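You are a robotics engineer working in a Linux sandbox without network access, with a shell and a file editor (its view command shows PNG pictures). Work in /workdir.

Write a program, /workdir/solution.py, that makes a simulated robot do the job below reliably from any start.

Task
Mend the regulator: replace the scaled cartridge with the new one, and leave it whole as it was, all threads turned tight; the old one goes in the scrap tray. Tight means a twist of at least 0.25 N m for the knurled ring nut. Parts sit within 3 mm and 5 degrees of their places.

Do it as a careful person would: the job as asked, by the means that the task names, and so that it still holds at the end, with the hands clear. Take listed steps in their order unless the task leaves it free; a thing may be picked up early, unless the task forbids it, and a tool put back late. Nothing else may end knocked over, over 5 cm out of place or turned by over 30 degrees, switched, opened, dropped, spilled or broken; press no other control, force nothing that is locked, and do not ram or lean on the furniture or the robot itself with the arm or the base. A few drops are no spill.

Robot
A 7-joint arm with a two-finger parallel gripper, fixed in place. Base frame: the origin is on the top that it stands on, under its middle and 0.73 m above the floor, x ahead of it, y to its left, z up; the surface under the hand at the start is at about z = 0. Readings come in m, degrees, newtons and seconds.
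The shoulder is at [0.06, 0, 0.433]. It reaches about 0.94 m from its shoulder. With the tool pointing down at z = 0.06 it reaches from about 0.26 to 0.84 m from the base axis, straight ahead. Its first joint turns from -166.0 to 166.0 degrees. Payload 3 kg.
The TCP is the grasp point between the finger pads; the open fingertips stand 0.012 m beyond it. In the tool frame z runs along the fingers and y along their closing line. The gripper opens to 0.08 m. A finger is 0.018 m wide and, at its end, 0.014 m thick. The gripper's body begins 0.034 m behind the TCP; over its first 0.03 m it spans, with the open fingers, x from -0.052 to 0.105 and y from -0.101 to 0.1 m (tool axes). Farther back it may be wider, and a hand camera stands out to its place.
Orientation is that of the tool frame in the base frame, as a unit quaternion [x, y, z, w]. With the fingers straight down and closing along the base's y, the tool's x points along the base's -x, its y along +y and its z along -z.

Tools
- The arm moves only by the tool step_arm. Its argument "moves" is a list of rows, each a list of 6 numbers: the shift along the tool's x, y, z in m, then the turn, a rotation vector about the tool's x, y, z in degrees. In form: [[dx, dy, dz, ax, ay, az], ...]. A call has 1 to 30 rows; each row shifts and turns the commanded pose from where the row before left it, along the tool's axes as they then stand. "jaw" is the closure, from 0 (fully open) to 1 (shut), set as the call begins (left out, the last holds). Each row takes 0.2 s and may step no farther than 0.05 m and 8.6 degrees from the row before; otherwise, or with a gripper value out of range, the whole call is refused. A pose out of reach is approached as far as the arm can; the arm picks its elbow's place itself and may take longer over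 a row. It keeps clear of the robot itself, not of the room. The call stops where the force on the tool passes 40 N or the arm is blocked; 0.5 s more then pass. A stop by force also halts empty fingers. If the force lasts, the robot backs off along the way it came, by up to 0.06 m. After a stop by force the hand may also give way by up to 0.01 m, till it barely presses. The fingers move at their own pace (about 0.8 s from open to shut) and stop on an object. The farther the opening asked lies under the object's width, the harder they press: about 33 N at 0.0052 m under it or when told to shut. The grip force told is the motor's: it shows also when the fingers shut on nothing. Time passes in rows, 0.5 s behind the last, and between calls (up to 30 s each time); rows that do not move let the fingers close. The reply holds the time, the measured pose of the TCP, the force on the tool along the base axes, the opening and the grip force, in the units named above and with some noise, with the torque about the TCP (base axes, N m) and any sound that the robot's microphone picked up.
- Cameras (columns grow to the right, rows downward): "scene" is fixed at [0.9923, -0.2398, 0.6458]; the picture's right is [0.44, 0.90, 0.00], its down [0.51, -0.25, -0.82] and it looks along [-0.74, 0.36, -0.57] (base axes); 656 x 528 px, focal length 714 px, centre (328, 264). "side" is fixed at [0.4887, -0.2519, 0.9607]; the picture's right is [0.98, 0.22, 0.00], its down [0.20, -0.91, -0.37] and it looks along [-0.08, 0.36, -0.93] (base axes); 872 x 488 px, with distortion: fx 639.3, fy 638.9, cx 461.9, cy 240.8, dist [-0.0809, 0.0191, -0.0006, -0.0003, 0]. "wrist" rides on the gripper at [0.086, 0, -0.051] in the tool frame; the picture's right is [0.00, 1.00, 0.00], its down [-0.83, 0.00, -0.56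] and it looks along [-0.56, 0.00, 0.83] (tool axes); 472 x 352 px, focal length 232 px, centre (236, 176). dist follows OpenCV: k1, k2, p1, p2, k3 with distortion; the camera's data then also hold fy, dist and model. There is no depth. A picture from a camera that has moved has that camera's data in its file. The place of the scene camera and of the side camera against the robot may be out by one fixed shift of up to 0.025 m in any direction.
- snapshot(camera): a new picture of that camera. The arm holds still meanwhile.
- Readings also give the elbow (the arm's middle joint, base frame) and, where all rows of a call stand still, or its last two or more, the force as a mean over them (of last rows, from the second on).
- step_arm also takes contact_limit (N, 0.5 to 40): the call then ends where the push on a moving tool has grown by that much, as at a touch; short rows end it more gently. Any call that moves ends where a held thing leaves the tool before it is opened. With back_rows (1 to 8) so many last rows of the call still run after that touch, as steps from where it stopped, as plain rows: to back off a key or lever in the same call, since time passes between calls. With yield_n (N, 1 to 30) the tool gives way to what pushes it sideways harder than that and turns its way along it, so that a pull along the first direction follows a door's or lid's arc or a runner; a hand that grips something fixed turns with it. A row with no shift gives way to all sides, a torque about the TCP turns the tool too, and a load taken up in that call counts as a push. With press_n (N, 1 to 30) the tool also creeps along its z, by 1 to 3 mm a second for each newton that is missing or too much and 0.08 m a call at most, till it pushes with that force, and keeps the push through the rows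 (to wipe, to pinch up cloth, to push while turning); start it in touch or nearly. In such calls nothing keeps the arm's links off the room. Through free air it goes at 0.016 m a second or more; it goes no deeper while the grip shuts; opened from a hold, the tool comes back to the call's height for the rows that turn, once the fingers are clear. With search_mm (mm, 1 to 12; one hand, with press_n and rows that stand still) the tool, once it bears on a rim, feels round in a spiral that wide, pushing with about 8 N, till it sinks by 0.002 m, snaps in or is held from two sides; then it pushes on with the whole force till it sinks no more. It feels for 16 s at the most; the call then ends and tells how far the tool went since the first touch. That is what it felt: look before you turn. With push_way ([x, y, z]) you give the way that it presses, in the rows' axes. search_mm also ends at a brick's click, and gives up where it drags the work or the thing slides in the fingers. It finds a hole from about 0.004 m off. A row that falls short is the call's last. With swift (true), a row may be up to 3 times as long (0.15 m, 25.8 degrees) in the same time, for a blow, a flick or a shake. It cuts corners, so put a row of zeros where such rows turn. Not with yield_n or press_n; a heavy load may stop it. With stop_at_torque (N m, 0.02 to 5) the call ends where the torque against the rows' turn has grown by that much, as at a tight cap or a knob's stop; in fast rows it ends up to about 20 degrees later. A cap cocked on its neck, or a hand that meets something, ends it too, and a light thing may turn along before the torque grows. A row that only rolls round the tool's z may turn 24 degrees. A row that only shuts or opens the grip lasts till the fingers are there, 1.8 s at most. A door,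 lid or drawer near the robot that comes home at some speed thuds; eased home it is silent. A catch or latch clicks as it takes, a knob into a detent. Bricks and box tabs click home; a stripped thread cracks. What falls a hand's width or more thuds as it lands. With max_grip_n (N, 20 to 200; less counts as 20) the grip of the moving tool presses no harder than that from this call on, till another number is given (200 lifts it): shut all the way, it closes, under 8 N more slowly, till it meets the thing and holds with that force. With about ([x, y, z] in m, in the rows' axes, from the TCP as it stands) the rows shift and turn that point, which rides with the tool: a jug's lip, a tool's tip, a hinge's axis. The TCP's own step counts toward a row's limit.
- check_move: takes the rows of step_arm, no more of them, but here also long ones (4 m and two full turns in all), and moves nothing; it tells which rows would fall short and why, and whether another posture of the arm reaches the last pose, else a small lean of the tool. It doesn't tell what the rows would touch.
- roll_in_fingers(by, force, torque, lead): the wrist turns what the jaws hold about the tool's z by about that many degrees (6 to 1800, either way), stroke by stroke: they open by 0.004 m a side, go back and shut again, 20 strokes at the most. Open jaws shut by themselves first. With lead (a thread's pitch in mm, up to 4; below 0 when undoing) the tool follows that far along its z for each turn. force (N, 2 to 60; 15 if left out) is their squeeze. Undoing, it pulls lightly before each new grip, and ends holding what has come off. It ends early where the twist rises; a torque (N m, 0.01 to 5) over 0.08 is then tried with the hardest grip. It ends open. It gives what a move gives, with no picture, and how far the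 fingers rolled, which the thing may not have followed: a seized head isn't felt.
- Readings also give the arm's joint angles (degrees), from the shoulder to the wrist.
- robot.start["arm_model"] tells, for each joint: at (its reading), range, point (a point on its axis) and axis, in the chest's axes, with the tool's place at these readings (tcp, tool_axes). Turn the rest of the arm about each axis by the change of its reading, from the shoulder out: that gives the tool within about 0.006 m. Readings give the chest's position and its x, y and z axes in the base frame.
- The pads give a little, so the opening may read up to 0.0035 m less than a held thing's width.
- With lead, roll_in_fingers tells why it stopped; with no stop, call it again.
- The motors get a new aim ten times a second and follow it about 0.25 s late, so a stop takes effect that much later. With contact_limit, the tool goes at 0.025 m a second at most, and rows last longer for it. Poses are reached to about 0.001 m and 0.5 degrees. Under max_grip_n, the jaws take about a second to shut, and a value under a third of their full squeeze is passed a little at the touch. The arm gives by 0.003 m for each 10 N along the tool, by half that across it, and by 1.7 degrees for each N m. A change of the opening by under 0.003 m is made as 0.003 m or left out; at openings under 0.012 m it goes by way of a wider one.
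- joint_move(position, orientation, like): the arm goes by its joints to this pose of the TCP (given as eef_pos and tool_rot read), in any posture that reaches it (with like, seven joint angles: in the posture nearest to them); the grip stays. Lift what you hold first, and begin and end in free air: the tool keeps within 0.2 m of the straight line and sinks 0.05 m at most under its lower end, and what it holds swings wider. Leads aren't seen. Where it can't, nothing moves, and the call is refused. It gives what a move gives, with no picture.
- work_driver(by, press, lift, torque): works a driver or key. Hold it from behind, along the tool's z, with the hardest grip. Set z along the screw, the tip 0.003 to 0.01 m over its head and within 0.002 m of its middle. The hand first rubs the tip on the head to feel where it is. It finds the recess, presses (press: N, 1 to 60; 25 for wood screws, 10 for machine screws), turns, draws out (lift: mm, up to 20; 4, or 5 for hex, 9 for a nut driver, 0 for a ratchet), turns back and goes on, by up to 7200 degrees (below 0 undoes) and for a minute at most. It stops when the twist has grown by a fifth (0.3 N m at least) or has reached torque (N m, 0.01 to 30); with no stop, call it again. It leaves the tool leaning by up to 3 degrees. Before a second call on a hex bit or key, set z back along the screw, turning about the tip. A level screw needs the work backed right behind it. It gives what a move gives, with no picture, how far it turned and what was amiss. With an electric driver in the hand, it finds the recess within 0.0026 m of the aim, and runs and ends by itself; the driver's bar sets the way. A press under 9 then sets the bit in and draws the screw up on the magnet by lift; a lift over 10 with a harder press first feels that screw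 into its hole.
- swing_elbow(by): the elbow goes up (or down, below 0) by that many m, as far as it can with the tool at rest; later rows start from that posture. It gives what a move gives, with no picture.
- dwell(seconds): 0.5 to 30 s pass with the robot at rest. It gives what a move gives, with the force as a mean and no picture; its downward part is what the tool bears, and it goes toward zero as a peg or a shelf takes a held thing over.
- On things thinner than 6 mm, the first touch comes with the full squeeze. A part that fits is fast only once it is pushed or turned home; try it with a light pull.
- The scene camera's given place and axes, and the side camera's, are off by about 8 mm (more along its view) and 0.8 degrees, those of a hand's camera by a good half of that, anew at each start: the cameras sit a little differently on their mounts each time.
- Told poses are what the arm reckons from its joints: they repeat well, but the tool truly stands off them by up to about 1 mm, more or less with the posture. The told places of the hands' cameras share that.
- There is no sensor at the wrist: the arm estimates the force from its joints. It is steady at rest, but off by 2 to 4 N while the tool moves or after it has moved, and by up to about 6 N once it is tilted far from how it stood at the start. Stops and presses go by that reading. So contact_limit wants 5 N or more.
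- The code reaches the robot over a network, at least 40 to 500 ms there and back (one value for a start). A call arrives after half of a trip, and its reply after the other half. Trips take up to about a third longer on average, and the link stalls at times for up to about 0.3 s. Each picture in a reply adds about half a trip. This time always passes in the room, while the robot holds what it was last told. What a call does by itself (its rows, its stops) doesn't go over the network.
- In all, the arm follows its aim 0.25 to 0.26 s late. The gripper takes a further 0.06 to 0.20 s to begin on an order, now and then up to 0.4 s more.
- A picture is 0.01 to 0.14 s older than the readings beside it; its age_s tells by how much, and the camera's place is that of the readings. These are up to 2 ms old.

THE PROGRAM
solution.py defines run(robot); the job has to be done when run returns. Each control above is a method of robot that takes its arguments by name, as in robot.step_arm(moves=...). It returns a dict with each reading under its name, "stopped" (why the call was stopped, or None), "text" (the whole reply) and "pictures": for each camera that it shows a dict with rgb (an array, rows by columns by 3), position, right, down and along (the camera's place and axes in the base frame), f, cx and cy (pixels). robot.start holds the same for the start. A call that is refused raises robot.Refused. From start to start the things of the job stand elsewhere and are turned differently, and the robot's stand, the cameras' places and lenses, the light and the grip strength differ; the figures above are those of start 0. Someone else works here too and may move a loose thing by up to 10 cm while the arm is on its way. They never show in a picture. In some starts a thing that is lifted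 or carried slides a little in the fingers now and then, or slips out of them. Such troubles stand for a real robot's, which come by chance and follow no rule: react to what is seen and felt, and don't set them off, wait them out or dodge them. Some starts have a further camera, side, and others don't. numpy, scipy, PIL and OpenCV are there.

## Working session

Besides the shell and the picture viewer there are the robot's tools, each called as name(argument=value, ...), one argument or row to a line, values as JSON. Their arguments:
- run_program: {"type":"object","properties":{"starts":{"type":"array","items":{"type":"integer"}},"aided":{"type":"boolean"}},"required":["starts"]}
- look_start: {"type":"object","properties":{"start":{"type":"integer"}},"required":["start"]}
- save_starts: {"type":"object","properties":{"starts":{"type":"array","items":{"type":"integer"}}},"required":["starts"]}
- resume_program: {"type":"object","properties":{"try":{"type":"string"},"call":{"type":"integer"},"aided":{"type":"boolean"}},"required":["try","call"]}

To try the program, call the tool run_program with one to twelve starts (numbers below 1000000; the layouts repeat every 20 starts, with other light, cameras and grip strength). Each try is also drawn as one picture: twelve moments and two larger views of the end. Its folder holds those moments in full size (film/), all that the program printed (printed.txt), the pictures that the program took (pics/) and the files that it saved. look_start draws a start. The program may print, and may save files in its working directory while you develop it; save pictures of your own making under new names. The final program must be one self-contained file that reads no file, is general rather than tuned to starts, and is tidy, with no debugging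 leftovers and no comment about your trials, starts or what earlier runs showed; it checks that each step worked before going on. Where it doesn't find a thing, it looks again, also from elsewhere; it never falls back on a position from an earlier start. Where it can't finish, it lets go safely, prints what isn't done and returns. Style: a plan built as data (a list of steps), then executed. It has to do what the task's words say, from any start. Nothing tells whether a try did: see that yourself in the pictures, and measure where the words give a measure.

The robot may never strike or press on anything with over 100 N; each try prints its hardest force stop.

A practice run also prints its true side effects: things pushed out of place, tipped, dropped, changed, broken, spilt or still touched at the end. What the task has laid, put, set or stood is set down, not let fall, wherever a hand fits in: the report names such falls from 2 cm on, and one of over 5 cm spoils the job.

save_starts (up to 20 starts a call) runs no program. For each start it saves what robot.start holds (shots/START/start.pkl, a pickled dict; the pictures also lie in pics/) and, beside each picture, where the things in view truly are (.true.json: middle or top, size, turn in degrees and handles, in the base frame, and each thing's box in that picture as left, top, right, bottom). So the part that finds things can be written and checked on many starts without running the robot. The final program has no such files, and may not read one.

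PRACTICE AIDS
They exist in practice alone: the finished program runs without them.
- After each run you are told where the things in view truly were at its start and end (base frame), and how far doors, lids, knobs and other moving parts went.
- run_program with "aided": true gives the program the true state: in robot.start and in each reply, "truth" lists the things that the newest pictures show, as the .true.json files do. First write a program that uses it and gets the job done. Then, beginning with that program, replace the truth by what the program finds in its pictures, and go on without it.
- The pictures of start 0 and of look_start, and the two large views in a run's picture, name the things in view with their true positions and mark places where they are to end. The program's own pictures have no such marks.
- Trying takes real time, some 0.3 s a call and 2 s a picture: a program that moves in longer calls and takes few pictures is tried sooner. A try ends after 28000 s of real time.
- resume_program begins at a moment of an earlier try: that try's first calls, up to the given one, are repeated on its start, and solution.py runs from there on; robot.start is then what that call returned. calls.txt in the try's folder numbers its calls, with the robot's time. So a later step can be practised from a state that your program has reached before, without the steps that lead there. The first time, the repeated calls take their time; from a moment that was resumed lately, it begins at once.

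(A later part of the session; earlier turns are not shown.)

```bash
cd /workdir && cat src/40_cell* src/60_hand*
```

```text
# ---------------------------------------------------------------- the work cell


@dataclass(frozen=True)
class Part:
    seat: float             # the height of its foot in the whole regulator
    grip: float             # how far over its foot it is taken
    sink: float             # how far under that the fingertips end while it stands
    width: float            # the opening in that grip
    righting: float         # the tilt from which it falls back on its foot
    reversible: bool = False


PARTS = {
    "old cartridge": Part(0.035, 0.062, 0.011, 0.0112, 12),
    "new cartridge": Part(0.035, 0.062, 0.011, 0.0112, 12),
    "slip ring": Part(0.078, 0.004, 0.0025, 0.046, 50, True),
    "spring seat": Part(0.082, 0.006, -0.0005, 0.029, 40),
    "spring": Part(0.094, 0.019, 0.008, 0.025, 15, True),
    "spring button": Part(0.128, 0.010, 0.007, 0.026, 20),
    "bonnet": Part(0.087, 0.052, 0.012, 0.037, 15),
}
STACK = ["new cartridge", "slip ring", "spring seat", "spring", "spring button", "bonnet"]
CLEAR, ROOMY = 0.007, 0.025


@dataclass(eq=False)
class Thing:
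    """where is one of regulator (in its place there), bench (upright on it), tray, hand, astray and nowhere."""
    name: str
    pose: np.ndarray        # in the base frame; while it is in the hand, in the tool frame
    where: str = "bench"
    shape: list = None
    known: bool = True      # whether the pose holds

    def __post_init__(self):
        self.shape = self.shape or SHAPES[self.name]

    @property
    def place(self):
        return self.pose[:3, 3]

    @property
    def points(self):
        return np.vstack([solid.points for solid in self.shape])

    @property
    def corners(self):
        return grid(*zip(self.points.min(0), self.points.max(0)))

    @property
    def bottom(self):
        return moved(self.pose, self.points)[:, 2].min()

    @property
    def core(self):
        """A point in the thing's bulk, in its own frame."""
        return min(self.corners[:, 2].mean(), 0.04) * UP

    @property
    def middle(self):
        return moved(self.pose, [self.core])[0]

    def distance(self, points):
        """From each point to this thing; for far points a lower bound."""
        local, corners = moved(inverse(self.pose), points), self.corners
        distance = length(local - np.clip(local, corners[0], corners[-1]))
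        near = distance < 0.1
        distance[near] = np.min([solid.distance(local[near]) for solid in self.shape], 0)
        return distance

    def balls(self):
        """Balls (x, y, z, radius) that roughly fill a round part."""
        radius, (low, high) = 0.6 * self.corners[-1, 0], self.corners[[0, -1], 2]
        centres = np.vstack([CIRCLE[::4] * radius + z * UP for z in np.linspace(low, high, 4)])
        return np.c_[moved(self.pose, centres), np.full(len(centres), radius)]


def hand_balls():
    """Balls that fill the gripper's body, its camera and the wrist."""
    body = [(0, y, z, r) for y in np.linspace(-0.083, 0.083, 9) for z, r in ((-0.053, 0.021), (-0.085, 0.026))]
    camera = [(0.086, 0, -0.053, 0.022), (0.055, 0, -0.066, 0.018), (-0.03, 0, -0.06, 0.02)]
    return np.array(body + camera + [(0, 0, -0.125, 0.048), (0, 0, -0.17, 0.055), (0, 0, -0.22, 0.06)])


def finger_balls(opening):
    """Balls that line the fingers at an opening, or at each of some openings."""
    balls = np.array([(x, side * y, z, 0.002) for side in (-1, 1) for x in (-0.007, 0, 0.007)
                      for z, back in ((0.01, 0.012), (0, 0.014), (-0.012, 0.022), (-0.028, 0.028))
                      for y in (0.002, back / 2, back)])
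    return balls + np.multiply.outer(opening / 2, np.sign(balls) * (0, 1, 0, 0))


def tip_depth(lean):
    """How far the fingertips reach under the TCP."""
    return 0.012 * np.cos(np.radians(lean)) + 0.009 * np.abs(np.sin(np.radians(lean)))


class Cell:
    """Where things stand, and how much room that leaves the arm."""

    def __init__(self, kinematics):
        self.kinematics = kinematics
        self.things = {name: Thing(name, pose(), known=name == "stand") for name in SHAPES}
        for name in PARTS:
            if name != "new cartridge":
                self[name].where = "regulator"

    def __getitem__(self, name):
        return self.things[name]

    def at(self, where):
        return [thing for thing in self.things.values() if thing.where == where]

    def lost(self):
        return [thing for thing in self.things.values() if not thing.known and thing.where != "nowhere"]

    def besides(self, *things):
        """All other things whose place in the cell is known."""
        return [other for other in self.things.values() if other.known and other.where != "hand" and other not in things]

    def stack(self):
        """The regulator and the parts in it, from the bottom up."""
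        return [self["regulator"]] + sorted(self.at("regulator"), key=lambda thing: STACK.index(thing.name)
                                            if thing.name in STACK else -1)

    def seat(self, name):
        return raised(self["regulator"].pose, PARTS[name].seat)

    def anchor(self):
        """Places the walls and the parts of the whole regulator by where the regulator has been found."""
        self["regulator"].known, self["walls"].known, self["walls"].pose = True, True, self["regulator"].pose
        for thing in self.at("regulator"):
            thing.pose, thing.known = self.seat(thing.name), True

    @property
    def level(self):
        return self["regulator"].place[2]

    @property
    def floor(self):
        """The hand keeps over this height: that of the bench, or of any lost thing that may stand on it."""
        return self.level + max([0] + [thing.corners[-1, 2] + 0.015 for thing in self.lost() if thing.name != "walls"])

    def distance(self, points, things, floor=-np.inf):
        flat = points.reshape(-1, 3)
        return np.min([thing.distance(flat) for thing in things] + [flat[:, 2] - floor], 0).reshape(points.shape[:-1])

    def gap(self, tools, balls, things, floor=-np.inf):
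        """For each tool pose, the least distance from balls that ride on the tool to some things."""
        return (self.distance(moved(tools, balls[..., :3]), things, floor) - balls[..., 3]).min(1)

    def room(self, tools, opening, gripped=None, crossing=None):
        """The clearance at each tool pose; a joint near its limit counts like an obstacle.

        Where things are gripped, the fingers may come close to what is firm: the bench, the tray and the regulator.
        On a crossing, given by its joint angles, the hand keeps over any part that someone may have put in its way."""
        if crossing is None:
            (joints, margin), floor = self.kinematics.solve(tools), self.floor
        else:
            joints, margin, floor = crossing, np.full(len(tools), np.inf), max(self.floor, self.level + 0.07)
        points = self.kinematics.forward(joints)[1]
        forearm = np.linspace(points[:, 5], points[:, 3], 6, axis=1)
        things, fingers = self.besides(*gripped or ()), finger_balls(opening)
        gaps = [margin * 1.4 * MM, self.distance(forearm, things, floor).min(1) - 0.075,
                self.gap(tools, hand_balls(), things, floor)]
        if gripped is None:
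            load = [thing.balls() for thing in self.at("hand")]
            gaps.append(self.gap(tools, np.vstack([fingers] + load), things, floor))
        else:
            firm = [thing for thing in things if thing in self.stack() or thing.name == "tray"]
            gaps.append(self.gap(tools, fingers, [thing for thing in things if thing not in firm]) + 3 * MM)
            gaps.append(np.where(self.gap(raised(tools, 2 * MM), fingers, firm, floor) > MM, np.inf, 0))
        return np.min(gaps, 0)

    def headroom(self, thing, others):
        """How far a part must go straight up to be well clear of what is round it."""
        radius = length(moved(thing.pose, thing.points)[:, :2] - thing.middle[:2]).max()
        points = np.vstack([moved(other.pose, other.points) for other in others])
        close = length(points[:, :2] - thing.middle[:2]) < radius + 0.012
        return max(points[close, 2].max(initial=self.level + 0.05) + 0.025 - thing.bottom, 0.05)

    def hover(self, tool):
        """The pose over a grip from which the camera sees the part and the fingers clear all others."""
        return raised(tool, max(0.055, self.level + 0.105 - tool[2, 3]))

    def route(self, start, joints, goal, opening):
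        """The lowest clear way from one tool pose to another: straight up, across by the joints, straight down.

        Gives the poses at both ends of the way across and the joint angles at its end, or None."""
        enough = min(0.02, self.room(np.array([start, goal]), opening).min() - 2 * MM)
        drift = joints - self.kinematics.solve(start[None])[0][0]
        best, best_room = None, min(enough, 2 * MM)
        for height in np.arange(min(start[2, 3], goal[2, 3]), 0.5, 0.02):
            up, down = (raised(T, max(height - T[2, 3], 0)) for T in (start, goal))
            first, last = self.kinematics.solve(np.array([up, down]))[0]
            across = np.linspace(first + drift, last, 50)
            tools = self.kinematics.forward(across)[0]
            tools = pose(np.linspace(up[:3, 3] - tools[0, :3, 3], np.zeros(3), len(tools))) @ tools
            room = min(self.room(tools, opening, crossing=across).min(),
                       self.room(np.array(line(start, up, 0.015) + line(goal, down, 0.015)), opening).min())
            if room >= enough:
                return up, down, last
            if room >= best_room:
                best, best_room = (up, down, last), room
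        return best


# ---------------------------------------------------------------- getting about and looking

HEADINGS = np.arange(-180, 180, 15.0)


class Scout:
    """Moves the hand through free air and finds things."""

    def __init__(self, robot):
        self.arm = Arm(robot)
        self.cell = Cell(self.arm.kinematics)
        self.eyes = Eyes(robot, self.arm, self.cell)
        self.trusted = []  # things that have been searched for within the present step
        self.shunned = []  # tool poses that have led to a setback within the present step

    def route(self, goal, opening):
        return self.cell.route(self.arm.aim, self.arm.joints, goal, max(opening, self.arm.opening))

    def travel(self, goal, opening=0.0):
        """Takes the hand to a pose, and then sets the fingers to an opening if one is given."""
        way, stop = self.route(goal, opening), "there is no clear way"
        if way:
            up, down, joints = way
            stop = (up[2, 3] > self.arm.aim[2, 3] + MM and self.arm.move(up) or self.arm.cross(down, joints)
                    or down[2, 3] > goal[2, 3] + MM and self.arm.move(goal))
        if stop:
            self.shunned.append(goal)
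            raise Setback(f"the hand did not get through: {stop}")
        if opening and abs(opening - self.arm.opening) > 0.003:
            self.arm.set_jaws(opening)

    def rise(self):
        """Goes straight up till the hand, with its load, is clear of everything."""
        heights = np.arange(0.02, 0.26, 0.01)
        room = self.cell.room(raised(self.arm.aim, heights), self.arm.opening)
        self.arm.feel(raised(self.arm.aim, heights[np.argmax(np.minimum(room, ROOMY))]), 2 * TOUCH)

    def untried(self, tools):
        """Which tool poses are unlike all those that are shunned."""
        unlike = np.ones(len(tools), bool)
        for tried in self.shunned:
            apart = np.abs(tools - tried)
            unlike &= (length(apart[:, :3, 3]) > 0.07) | (apart[:, :3, :3].max((1, 2)) > 0.1)
        return unlike

    def merit(self, tools, room):
        """Roomy poses are best, then those that are easy on the wrist and near at hand."""
        joints = self.cell.kinematics.solve(tools)[0]
        effort = np.abs(joints[:, 6] - self.arm.joints[6]) + 2 * np.abs(joints[:, 4])
        return np.minimum(room, ROOMY) - effort * 0.02 * MM

    def view(self, point, distance, headings=HEADINGS, leans=(0, 15, 30)):
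        """A list of one picture of a point, from at least so far off and past what stands round it; or of none."""
        opening, ranks = 0.0 if self.arm.load else FULL_OPENING, np.tile(np.arange(len(leans)), len(headings))
        for far in distance + np.arange(0, 0.21, 0.04):
            tools = pointing(*grid(headings, leans).T)
            cameras = tools @ self.eyes.mount
            tools = pose(point - far * cameras[:, :3, 2] - cameras[:, :3, 3]) @ tools
            sight = point - np.arange(0.03, 0.15, 0.01)[:, None] * cameras[:, None, :3, 2]
            hidden = self.cell.distance(sight, self.cell.besides()).min(1) < 2 * MM
            room = self.cell.room(tools, FULL_OPENING) * self.untried(tools)
            merit = np.where(room > 2 * CLEAR, self.merit(tools, room) - 0.02 * hidden - 0.004 * ranks, -np.inf)
            if np.isfinite(merit.max()) and self.route(tools[merit.argmax()], opening):
                self.travel(tools[merit.argmax()], opening)
                return [self.look()]
        return []

    def views(self, point, distance, sides, leans=(0, 15, 30)):
        """Pictures of a point from some sides, given in degrees from that of the arm."""
        return [picture for side in sides
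                for picture in self.view(point, distance, bearing(point) + side + np.arange(-30, 31, 15), leans)]

    def look(self):
        """A picture from where the hand is, and a check that the loose things in it have not been moved."""
        picture = self.eyes.picture()
        self.eyes.review(picture, self.trusted)
        return picture

    def find_regulator(self):
        """Looks down from well above, turning the camera this way and that, till the regulator shows."""
        lookout = turned("z", bearing(self.arm.tool[:3, 3])) @ pose((0.4, 0, 0.45))
        whole, pictures = replace(self.cell["regulator"], shape=WHOLE), [self.eyes.picture()]
        for heading in (0, 50, -50, 100, -100, 180):
            self.travel(lookout @ pointing(heading, 15 * (abs(heading) < 90)), FULL_OPENING)
            pictures.append(self.eyes.picture())
            if self.eyes.search(whole, pictures[-2:]):
                self.cell["regulator"].pose = whole.pose
                self.cell.anchor()
                return True
        raise Missing("the regulator is nowhere to be seen")

    def survey(self):
        """Learns how the camera sits on the hand, and finds all that stands round the regulator."""
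        middle, leaflet = raised(self.cell["regulator"].pose, 0.05)[:3, 3], self.cell["leaflet"]
        pictures = self.views(middle, 0.42, (0,))
        try:
            self.find(leaflet, pictures)
        except Missing:
            leaflet.where = "nowhere"
        pictures += self.views(middle, 0.22, (90, 180, -90), (0, 15)) + self.views(middle, 0.24, (-45, 45), (45, 60))
        self.eyes.calibrate(pictures)
        if leaflet.known:
            self.eyes.search(leaflet, pictures, leaflet.middle)
        for thing in self.cell.lost():
            self.find(thing, pictures)
        return True

    def find(self, thing, pictures=()):
        """Looks for a lost thing: in the pictures at hand, round where it was, then all over the bench."""
        lookouts = moved(self.cell["regulator"].pose, [(0, 0, 0), (0.2, 0.1, 0), (-0.2, 0.1, 0), (-0.2, -0.15, 0),
                                                       (0.2, -0.15, 0), (0, 0.25, 0)])
        self.trusted.append(thing)
        for point in [None] * bool(pictures) + [thing.middle] * bool(thing.place.any()) + list(lookouts):
            if point is not None:
                pictures = self.views(point, 0.3, (-60, 60))
            if not self.eyes.search(thing, pictures):
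                continue
            if thing.name in PARTS:
                if not self.eyes.search(thing, self.views(thing.middle, 0.16, (-110, 0, 110), (0, -15, 15)), thing.middle):
                    continue
                self.classify(thing)
            thing.known = True
            return
        raise Missing(f"the {thing.name} is nowhere to be seen")

    def classify(self, thing):
        """Says where a part that has just been found is, and squares its pose if it stands properly."""
        if PARTS[thing.name].reversible and tilt(thing.pose) > 90:
            thing.pose = thing.pose @ pose(2 * thing.core) @ turned("x", 180)
        upright, height, tray = tilt(thing.pose) < 5, thing.place[2] - self.cell.level, self.cell["tray"]
        inside = tray.known and (np.abs(moved(inverse(tray.pose), [thing.middle])[0]) < (0.062, 0.052, 0.05)).all()
        if upright and length(thing.place - self.cell.seat(thing.name)[:3, 3]) < 0.0028:
            thing.where, height = "regulator", PARTS[thing.name].seat
        elif inside:
            thing.where = "tray" if thing.where == "tray" else "astray"
        elif upright and abs(height) < 0.0025:
            thing.where, height = "bench", 0
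        else:
            thing.where = "astray"
        if thing.where in ("regulator", "bench"):
            thing.pose = pose((*thing.middle[:2], self.cell.level + height)) @ turned("z", bearing(thing.pose[:3, 0]))
            thing.shape = shape_at(thing.name, thing.where)
```

```bash
cd /workdir && cat src/62_carry*
```

```text
# ---------------------------------------------------------------- carrying parts

LEANS = (0, 8, 15, 22, 30, 40, -10, -18, 50, 62)
TURNS = np.array([0, 30, -30, 60, -60, 90, -90, 135, -135, 180])
WIDE, NARROW = 0.018, 0.009  # how much farther the fingers open than a part is wide


def span(thing, holds):
    """How wide a part is between the fingers."""
    return np.where(across(holds), PARTS[thing.name].width, 2 * np.abs(moved(holds, thing.points)[..., 1]).max(-1))


def righting(thing, holds, leans):
    """For holds taken at some leans: the leans at which to let go so that the part ends nearer to upright,
    and the tilt that is left after that."""
    part = PARTS[thing.name]
    upright = np.degrees(np.arctan2(holds[:, 0, 2], -holds[:, 2, 2]))
    if part.reversible:
        middle = (min(LEANS) + max(LEANS)) / 2
        upright = middle + wrapped(2 * (upright - middle)) / 2
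    best = np.clip(upright, min(LEANS), max(LEANS))
    left, now = np.abs(upright - best), np.abs(wrapped(upright - leans))
    useful = across(holds) & ((left <= part.righting) | (now > 120) & (left < 105))
    return np.where(useful, best, leans), np.where(useful, left, 180)


class Carrier(Scout):
    """Takes parts and sets them down."""

    def __init__(self, robot):
        super().__init__(robot)
        self.blocked = []  # spots where a part would not go down

    def rate(self, tools, thing, openings, headroom):
        """The room round tool poses and on the way down to them."""
        room = self.cell.room(np.concatenate(raised(tools[None], np.array([[0], [headroom / 2], [headroom]]))),
                              np.tile(np.minimum(openings, FULL_OPENING), 3), [thing])
        return np.minimum(room.reshape(3, -1).min(0), np.where(self.untried(tools), np.inf, CLEAR / 2))

    def grips(self, thing):
        """Tool poses in which the fingers are round a part, and for each the rank of its lean."""
        part, axis = PARTS[thing.name], thing.pose[:3, 2]
        headings, ranks = grid(HEADINGS + bearing(axis) * (thing.where == "astray"), np.arange(len(LEANS))).T
        leans = np.take(LEANS, ranks.astype(int))
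        tools = pointing(headings, leans)
        points = np.where(across(inverse(tools) @ thing.pose)[:, None], thing.place + part.grip * axis, thing.middle)
        sink = part.sink if tilt(thing.pose) < 30 else np.minimum(0.006, points[:, 2] - self.cell.level - 2 * MM)
        return pose(points + np.outer(tip_depth(leans) - sink, UP)) @ tools, ranks

    def spots(self, thing, where):
        """Points to set a part's foot on, the handiest first."""
        regulator = self.cell["regulator"]
        if where == "regulator":
            below = self.cell.stack()[-1] if thing.name in ("spring seat", "spring", "spring button") else regulator
            return [np.r_[below.place[:2], self.cell.seat(thing.name)[2, 3]]]
        if where == "tray":
            spots = moved(self.cell["tray"].pose, [(0, 0, 0.004), (0.015, 0, 0.004), (-0.015, 0, 0.004)])
        else:
            spots = moved(regulator.pose, grid(np.arange(-0.26, 0.27, 0.02), np.arange(-0.22, 0.21, 0.02), [0.0]))
            free = self.cell.distance(spots + 0.02 * UP, self.cell.besides(thing)) > 0.07
            spots = spots[free & (length(spots) > 0.4) & (length(spots) < 0.72)]
            spots = spots[np.argsort(length(spots - regulator.place))]
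            spots = [spot for spot in spots if all(length(spot - other) > 0.06 for other in self.blocked)]
            spots = spots[:12] + spots[12:100:8]
        return spots

    def releases(self, thing, where, hold, heading, lean):
        """Tool poses, one for each of TURNS, that set a part down at the origin; the first leaves it turned as it should be."""
        tool = pointing(heading, lean)
        resting = replace(thing, pose=tool @ hold, shape=shape_at(thing.name, where))
        foot = resting.place if tilt(resting.pose) < 1 else np.r_[resting.middle[:2], resting.bottom]
        tool, turn = pose(-foot) @ tool, 0
        if where == "regulator":
            turn = bearing(self.cell["regulator"].pose[:3, 0]) - bearing(resting.pose[:3, 0])
        elif where == "bench":
            lowest = [(moved(tool, balls[:, :3])[:, 2] - balls[:, 3]).min() - margin
                      for balls, margin in ((hand_balls(), CLEAR + MM), (finger_balls(0), MM))]
            tool = raised(tool, max(-min(lowest), 0))
        return turned("z", turn + TURNS) @ tool

    def choose_release(self, thing, where, holds, headings, leans, merits):
        """Which of some holds to use and the pose in which to set the part down, or None."""
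        tools = np.concatenate([self.releases(thing, where, *release) for release in zip(holds, headings, leans)])
        costs = np.tile(np.abs(TURNS) * 0.02 * MM + (TURNS != 0) * (0.02 if where == "regulator" else 0), len(holds))
        fallback = None
        for spot in self.spots(thing, where):
            placed = pose(spot) @ tools
            headroom = self.cell.headroom(replace(thing, pose=placed[0] @ holds[0]), self.cell.besides(thing))
            room = self.rate(placed, thing, np.repeat(span(thing, holds) + WIDE, len(TURNS)), headroom)
            merit = np.minimum(self.merit(placed, room), np.repeat(merits, len(TURNS))) - costs
            best = np.argmax(np.where(room >= CLEAR, merit, -np.inf))
            choice = best // len(TURNS), placed[best] @ holds[best // len(TURNS)]
            if room[best] >= (CLEAR if thing.where == "astray" else 2 * CLEAR):
                return choice
            if room[best] >= CLEAR:
                fallback = fallback or choice
        return fallback

    def choose_grip(self, thing, where):
        """The tool pose and the opening in which to take a part, and the part's pose in which to set it down.

        A grip that sets the part upright is best. The last resort is one askew, which only gets it out of a corner."""
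        grips, ranks = self.grips(thing)
        holds = np.array([centred(hold, PARTS[thing.name].grip) for hold in inverse(grips) @ thing.pose])
        headings, leans = stance(grips)
        if where != "tray":
            leans, left = righting(thing, holds, leans)
            ranks = ranks + len(LEANS) * np.round(left / 5)
        ranks = ranks + len(LEANS) * np.round(10 * (1 - np.abs(holds[:, 1, 2]))) * ~across(holds)
        headroom, spans = self.cell.headroom(thing, self.cell.besides(thing)), span(thing, holds)
        for square, margin, least in ((True, WIDE, CLEAR), (True, WIDE, CLEAR / 2), (True, NARROW, CLEAR / 2),
                                      (False, NARROW, CLEAR), (False, NARROW, CLEAR / 2)):
            room = self.rate(grips, thing, spans + margin, headroom)
            possible = (room >= least) & (across(holds) == square) & (spans + NARROW <= FULL_OPENING)
            for rank in np.unique(ranks[possible]):
                some = np.flatnonzero(possible & (ranks == rank))
                found = self.choose_release(thing, where, holds[some], headings[some], leans[some],
                                            self.merit(grips[some], room[some]))
                if found:
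                    return grips[some[found[0]]], spans[some[found[0]]] + margin, found[1]
        raise Cramped(f"there is no room to take the {thing.name} to the {where}")

    def take(self, thing, where):
        """Lifts a part. Gives the pose in which it is to be set down."""
        (grip, opening, target), believed = self.choose_grip(thing, where), thing.place
        self.travel(self.cell.hover(grip), opening)
        picture = self.look()
        if thing.where == "regulator":
            self.eyes.align(picture)
            self.eyes.locate(thing, picture, 0)
        elif thing.where == "bench":
            thing.known = self.eyes.locate(thing, picture)
        if self.cell.lost():
            raise Setback("something has been moved")
        self.grasp(thing, pose(thing.place - believed) @ grip)
        self.lift(thing)
        return target

    def grasp(self, thing, grip):
        self.arm.move(raised(grip, 0.045))
        met = self.arm.feel(grip, slack=0.004)
        blocked = self.arm.tool[2, 3] - grip[2, 3] >= 0.004
        if met and not blocked:
            self.arm.move(raised(self.arm.aim, MM))
        width, square = PARTS[thing.name].width, across(inverse(grip) @ thing.pose)
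        if blocked or self.arm.set_jaws(0) < (width - 0.003 if square else 0.005) or square and self.arm.opening > width + 0.003:
            self.shunned.append(grip)
            thing.known = False
            raise Setback(f"the fingers did not get round the {thing.name}")

    def lift(self, thing):
        grip, origin = self.arm.aim, replace(thing)
        headroom = self.cell.headroom(replace(thing, shape=SHAPES[thing.name]), self.cell.besides(thing))
        self.eyes.note_hold(thing)
        self.arm.load = self.arm.opening
        if self.arm.feel(raised(grip, headroom), 1.5 * TOUCH):
            self.arm.feel(grip)
            self.arm.load = None
            thing.pose, thing.where, thing.shape = origin.pose, origin.where, origin.shape
            thing.known = thing.where == "regulator"
            raise Stuck(f"the {thing.name} does not come away")
        slide = self.eyes.check_hold(thing, self.eyes.picture())
        if slide:
            self.arm.feel(raised(self.arm.aim, slide), 1.5 * TOUCH)

    def retarget(self, thing, where):
        """A fresh pose in which to set down a part that is already in the hand, or None."""
        holds, (heading, lean) = thing.pose[None], stance(self.arm.aim)
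        leans, left = ([lean], [0]) if where == "tray" else righting(thing, holds, lean)
        if where == "regulator" and left[0] > 1:
            return None
        found = self.choose_release(thing, where, holds, [heading], leans, [ROOMY])
        return found and found[1]

    def put(self, thing, where, target):
        """Sets a held part down and checks that it stays there."""
        headroom = self.cell.headroom(replace(thing, pose=target), self.cell.besides())
        self.travel(raised(target @ inverse(thing.pose), headroom))
        picture = self.look()
        self.eyes.check_hold(thing, picture)
        if where != "bench":
            support = self.cell[where]
            believed = support.place
            if where == "regulator":
                self.eyes.align(picture)
            elif not self.eyes.locate(support, picture) and support not in self.trusted:
                support.known = False
            target = pose(support.place - believed) @ target
        if self.cell.lost():
            raise Setback("something has been moved")
        self.lower(thing, where, target)
        standing = tilt(target) < 1 and (where != "bench" or target[2, 3] < self.cell.level + 0.003)
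        thing.pose, thing.where, thing.shape = target, where, shape_at(thing.name, where)
        self.arm.set_jaws(self.arm.opening + WIDE + 0.01 * (not standing))
        self.arm.move(self.cell.hover(self.arm.aim), 0.015)
        picture = self.look()
        if where == "regulator":
            self.eyes.align(picture)
        thing.known = standing and self.eyes.locate(thing, picture, 0 if where == "regulator" else 0.008)

    def lower(self, thing, where, target):
        """Brings a held part down till it bears on its place; if it catches on a rim, feels for the way in."""
        def short():
            return (self.arm.tool @ thing.pose - target)[2, 3]

        tool = target @ inverse(thing.pose)
        self.arm.move(raised(tool, self.arm.aim[2, 3] - tool[2, 3]))
        self.arm.feel(raised(tool, -0.005), slack=0.007)
        if short() > 0.002:
            self.eyes.check_hold(thing, self.eyes.picture())
        if short() > 0.002 and where == "regulator":
            self.arm.follow([self.arm.aim] * 2, press_n=9, search_mm=2, push_way=(-self.arm.tool[2, :3]).tolist())
            self.arm.aim = self.arm.tool
            self.arm.move(raised(tool, self.arm.tool[2, 3] - tool[2, 3] + 0.0003), MM)
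        if where == "regulator" and abs(short()) > 0.0025 or short() > 0.008:
            self.blocked.append(target[:3, 3])
            raise Setback(f"the {thing.name} does not go down to its place")
```

```bash
cd /workdir && cat src/64_job* src/70_plan*
```

```text
# ---------------------------------------------------------------- the job

TRIES = 12
NUT_GRIP_HEIGHT, NUT_GRIP_LEAN, NUT_GRIP_SHORT = 0.089, 60, 0.0045
NUT_WIDTH, NUT_RELEASE, PITCH, THREAD = 0.0545, 0.072, 0.002, 3 * 360
TIGHT, TOO_TIGHT = 0.4, 0.8  # N m; the first is well over the 0.25 that is asked
NUT_SQUEEZE = 33             # newtons; with this the fingers slip before the thread suffers


class Job(Carrier):
    """The steps that the plan is made of. Each tells whether it is done, and is called again if it is not."""

    def __init__(self, robot):
        super().__init__(robot)
        self.home = self.arm.tool
        self.setbacks = 0       # within the present step
        self.stack_seen = True  # whether the parts in the regulator have been seen since the last setback
        self.nut_turned = 0.0   # degrees from tight
        self.heading = 0.0      # of the hand round the nut

    def do(self, action, *arguments):
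        """Works at a step till it is done, finding lost things and recovering from setbacks."""
        self.trusted, self.shunned, self.setbacks = [], [], 0
        for _ in range(3 * TRIES):
            try:
                if action not in ("find_regulator", "survey") and self.cell.lost():
                    self.rise()
                    self.find(self.cell.lost()[0])
                elif getattr(self, action)(*arguments):
                    return
            except Setback:
                self.setbacks += 1
                if self.setbacks == TRIES:
                    raise
                self.recover()
        raise Trouble("the parts do not stay where they are put")

    def recover(self):
        """Takes the hand up into free air. A part that has slipped out of it counts as lost."""
        self.stack_seen = False
        with suppress(Setback):
            if not self.arm.load:
                self.arm.set_jaws(min(self.arm.opening + 0.02, FULL_OPENING))
            self.rise()
        for thing in self.cell.at("hand") if not self.arm.load else ():
            thing.pose, thing.where, thing.known = self.arm.tool @ thing.pose, "astray", False
            thing.pose[2, 3] = self.cell.level

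    def give_up(self):
        """Sets down what the hand holds and takes the hand clear."""
        with suppress(Trouble):
            for thing in self.cell.at("hand") if self.arm.load else ():
                self.carry(thing, "bench")
        if self.arm.load:
            self.arm.feel(raised(self.arm.aim, -self.arm.aim[2, 3]))
            self.arm.load = None
        self.recover()

    def withdraw(self):
        self.travel(self.home, FULL_OPENING)
        return True

    # ---- the parts

    def move(self, name, where):
        """One carry toward having a part at a place."""
        carry, held = self.next_carry(self.cell[name], where), self.cell.at("hand")
        if held and held[0].name == "old cartridge":
            self.carry(held[0], "tray")
        elif held:
            # Once in three it is tried again at once; else it is set down, to be taken in a fresh grip.
            self.carry(*(carry if carry and carry[0] is held[0] and self.setbacks % 3 == 1 else (held[0], "bench")))
        elif where == "regulator" and not self.stack_seen and not self.cell.at("astray"):
            self.check_stack()
        elif carry:
            self.carry(*carry)
        else:
            return True
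        return False

    def next_carry(self, thing, where):
        """Which part has to go where next, so that a thing gets to a place; None if it is there."""
        stack, astray = self.cell.stack()[1:], self.cell.at("astray")
        if astray:
            top = max(astray, key=lambda other: other.middle[2])
            return top, "tray" if top.name == "old cartridge" else "bench"
        if where != "regulator":
            return None if thing.where == where else (stack[-1], "bench") if thing in stack[:-1] else (thing, where)
        wanted = [self.cell[name] for name in STACK[:STACK.index(thing.name) + 1]]
        if stack != wanted[:len(stack)]:
            return stack[-1], "bench"
        return None if stack == wanted else (wanted[len(stack)], "regulator")

    def carry(self, thing, where):
        try:
            target = self.retarget(thing, where) if thing.where == "hand" else self.take(thing, where)
        except Stuck:
            if thing.name != "bonnet" or thing.where != "regulator":
                raise
            self.recover()
            self.nut_turned -= 270
            self.unscrew(ease=True)
            return
        except Cramped:
            if not self.make_room(thing):
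                raise
            return
        if target is not None:
            self.put(thing, where, target)
        elif where != "bench":
            self.carry(thing, "bench")
        else:
            raise Trouble(f"there is no room to set the {thing.name} down")

    def make_room(self, thing):
        """Moves the nearest part that stands on the bench farther from a thing. Tells whether there was one."""
        neighbours = [other for other in self.cell.at("bench") if other.name in PARTS and other is not thing
                      and length(other.place - thing.place) < 0.15]
        if neighbours:
            self.blocked += list(thing.place + 0.1 * CIRCLE)
            other = min(neighbours, key=lambda other: length(other.place - thing.place))
            self.put(other, "bench", self.take(other, "bench"))
        return bool(neighbours)

    def check_stack(self):
        """Makes sure of the topmost part in the regulator, and so of those under it."""
        for top in self.cell.stack()[1:][-1:]:
            for picture in self.view(top.middle, 0.16, leans=(0, -15, 15)):
                self.eyes.align(picture)
                top.known = self.eyes.locate(top, picture, 0) or top in self.trusted
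        self.stack_seen = not self.cell.lost()

    def confirm(self, name, where):
        """Looks whether a part is still at its place, and brings it back if it is not."""
        thing = self.cell[name]
        if thing.where != where or thing in self.trusted:
            return self.move(name, where)
        thing.known = any(self.eyes.locate(thing, picture) for picture in self.view(thing.middle, 0.18))
        return thing.known

    # ---- the ring nut

    def nut_grip(self, heading, turn=0.0):
        """The tool's pose at the nut, from the side, after the nut has turned by so much more."""
        height = NUT_GRIP_HEIGHT + np.clip(self.nut_turned + turn, 0, THREAD) / 360 * PITCH
        side = turned("z", heading) @ pose((NUT_GRIP_SHORT, 0, 0)) @ pointing(0, NUT_GRIP_LEAN)
        return raised(pose(self.cell["regulator"].place), height) @ side

    def nut_window(self):
        """The two headings between which the hand can swing round the nut."""
        headings = np.arange(0, 360, 5.0)
        grips = self.nut_grip(headings)
        room = np.min([self.cell.room(grips @ pose((0, 0, -back)), FULL_OPENING, self.cell.stack())
                       for back in (0, 0.05)], 0) * self.untried(grips)
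        joints = self.cell.kinematics.solve(grips)[0]
        room[np.abs(joints - np.roll(joints, 1, 0)).max(1) > 15] = 0
        for needed, steps in ((2 * CLEAR, 24), (2 * CLEAR, 18), (CLEAR, 18), (CLEAR, 12), (CLEAR, 6)):
            windows = (np.arange(len(headings))[:, None] + np.arange(steps + 1)) % len(headings)
            twist = np.where(room[windows].min(1) >= needed, np.abs(joints[windows, 4]).max(1), np.inf)
            if np.isfinite(twist.min()):
                return headings[twist.argmin()], headings[twist.argmin()] + 5 * steps
        raise Trouble("there is no room to swing the hand round the ring nut")

    def reach_nut(self, heading):
        self.heading, grip = heading, self.nut_grip(heading)
        self.travel(grip @ pose((0, 0, -0.05)), FULL_OPENING)
        self.look()
        if self.cell.lost():
            raise Setback("something has been moved")
        if self.arm.feel(grip, 10):
            self.shunned.append(grip)
            raise Setback("something is in the way at the ring nut")

    def leave_nut(self):
        self.arm.set_jaws(FULL_OPENING)
        self.arm.move(self.arm.aim @ pose((0, 0, -0.05)), 0.02)

    def swing(self, end, step=7.5, **options):
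        """Swings the hand round the nut, which goes along if it is gripped. Tells whether the twist stopped it."""
        start, gripped = self.heading, self.arm.opening < NUT_WIDTH + 0.005
        headings = np.linspace(start, end, int(abs(end - start) / step) + 2)[1:]
        stop = self.arm.follow(list(self.nut_grip(headings, (headings - start) * gripped)), **options)
        self.heading = end + wrapped(stance(self.arm.tool)[0] - end) if stop else end
        self.nut_turned += (self.heading - start) * gripped
        if stop and "torque" not in stop:
            self.shunned.append(self.arm.tool)
            raise Setback(f"the hand did not get round the ring nut: {stop}")
        return bool(stop)

    def regrip(self, heading, **options):
        """Lets go of the nut and grips it afresh at a heading."""
        if self.arm.opening < NUT_RELEASE - 0.005:
            self.arm.set_jaws(NUT_RELEASE)
        if heading != self.heading:
            self.swing(heading)
        if abs(self.arm.set_jaws(0, **options) - NUT_WIDTH) > 0.003:
            raise Setback("the fingers did not close on the ring nut")

    def unscrew(self, ease=False):
        """Turns the ring nut off its thread. Lifting the bonnet will show whether it is free.

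        A nut that is caught on the end of its thread is eased by turning it in a little first."""
        first, last = self.nut_window()
        self.reach_nut(last if ease else first)
        if ease:
            self.regrip(last)
            self.swing(max(first, last - 60), 6, stop_at_torque=TOO_TIGHT)
        while self.nut_turned < THREAD + 45:
            self.regrip(first)
            self.swing(last)
        self.nut_turned = THREAD
        self.cell["bonnet"].shape = shape_at("bonnet", "regulator")
        self.leave_nut()
        return True

    def twist(self):
        """Turns the gripped nut a little farther on and lets go. Gives the greatest twist that it withstood.

        The arm's own friction falsifies the readings, so they are taken against that of the open hand."""
        moments = []
        for _ in range(3):
            self.swing(self.heading - 7, 2.5)
            moments.append(self.arm.reply["moment"][2])
        self.arm.set_jaws(NUT_RELEASE)
        return max(moments) - self.arm.reply["moment"][2]

    def tighten(self):
        """Turns the ring nut home, and on till it withstands a firm twist in two grips in a row."""
        if not self.move("bonnet", "regulator"):
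            return False
        first, last = self.nut_window()
        self.reach_nut(last)
        firm, resists = 0, False
        while firm < 2:
            if self.nut_turned < -THREAD:
                raise Trouble("the ring nut does not get tight")
            self.regrip(last, max_grip_n=NUT_SQUEEZE)
            if firm or resists or self.nut_turned < 40:
                firm, resists = (firm + 1) * (self.twist() > TIGHT), False
            else:
                resists = self.swing(max(first, last - self.nut_turned + 20), 6, stop_at_torque=TOO_TIGHT)
        self.leave_nut()
        if self.nut_turned > 120:
            self.unscrew()
            self.carry(self.cell["bonnet"], "bench")
            raise Setback("the ring nut jams before it is home")
        self.cell["bonnet"].shape = SHAPES["bonnet"]
        return True


# ---------------------------------------------------------------- the plan

PLAN = [
    ("find_regulator",),
    ("survey",),
    ("unscrew",),
    ("move", "bonnet", "bench"),
    ("move", "spring button", "bench"),
    ("move", "spring", "bench"),
    ("move", "spring seat", "bench"),
    ("move", "slip ring", "bench"),
    ("move", "old cartridge", "tray"),
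    ("move", "new cartridge", "regulator"),
    ("move", "slip ring", "regulator"),
    ("move", "spring seat", "regulator"),
    ("move", "spring", "regulator"),
    ("move", "spring button", "regulator"),
    ("move", "bonnet", "regulator"),
    ("tighten",),
    ("confirm", "old cartridge", "tray"),
    ("withdraw",),
]


def run(robot):
    job = Job(robot)
    for number, step in enumerate(PLAN):
        try:
            job.do(*step)
        except (Trouble, robot.Refused) as trouble:
            print(f"Stopped: {trouble}.")
            print("Not done:", "; ".join(" ".join(step) for step in PLAN[number:]))
            with suppress(Trouble, robot.Refused):
                job.give_up()
            return
    print("Done: the new cartridge is fitted, the ring nut is tight and the old cartridge is in the scrap tray.")
```

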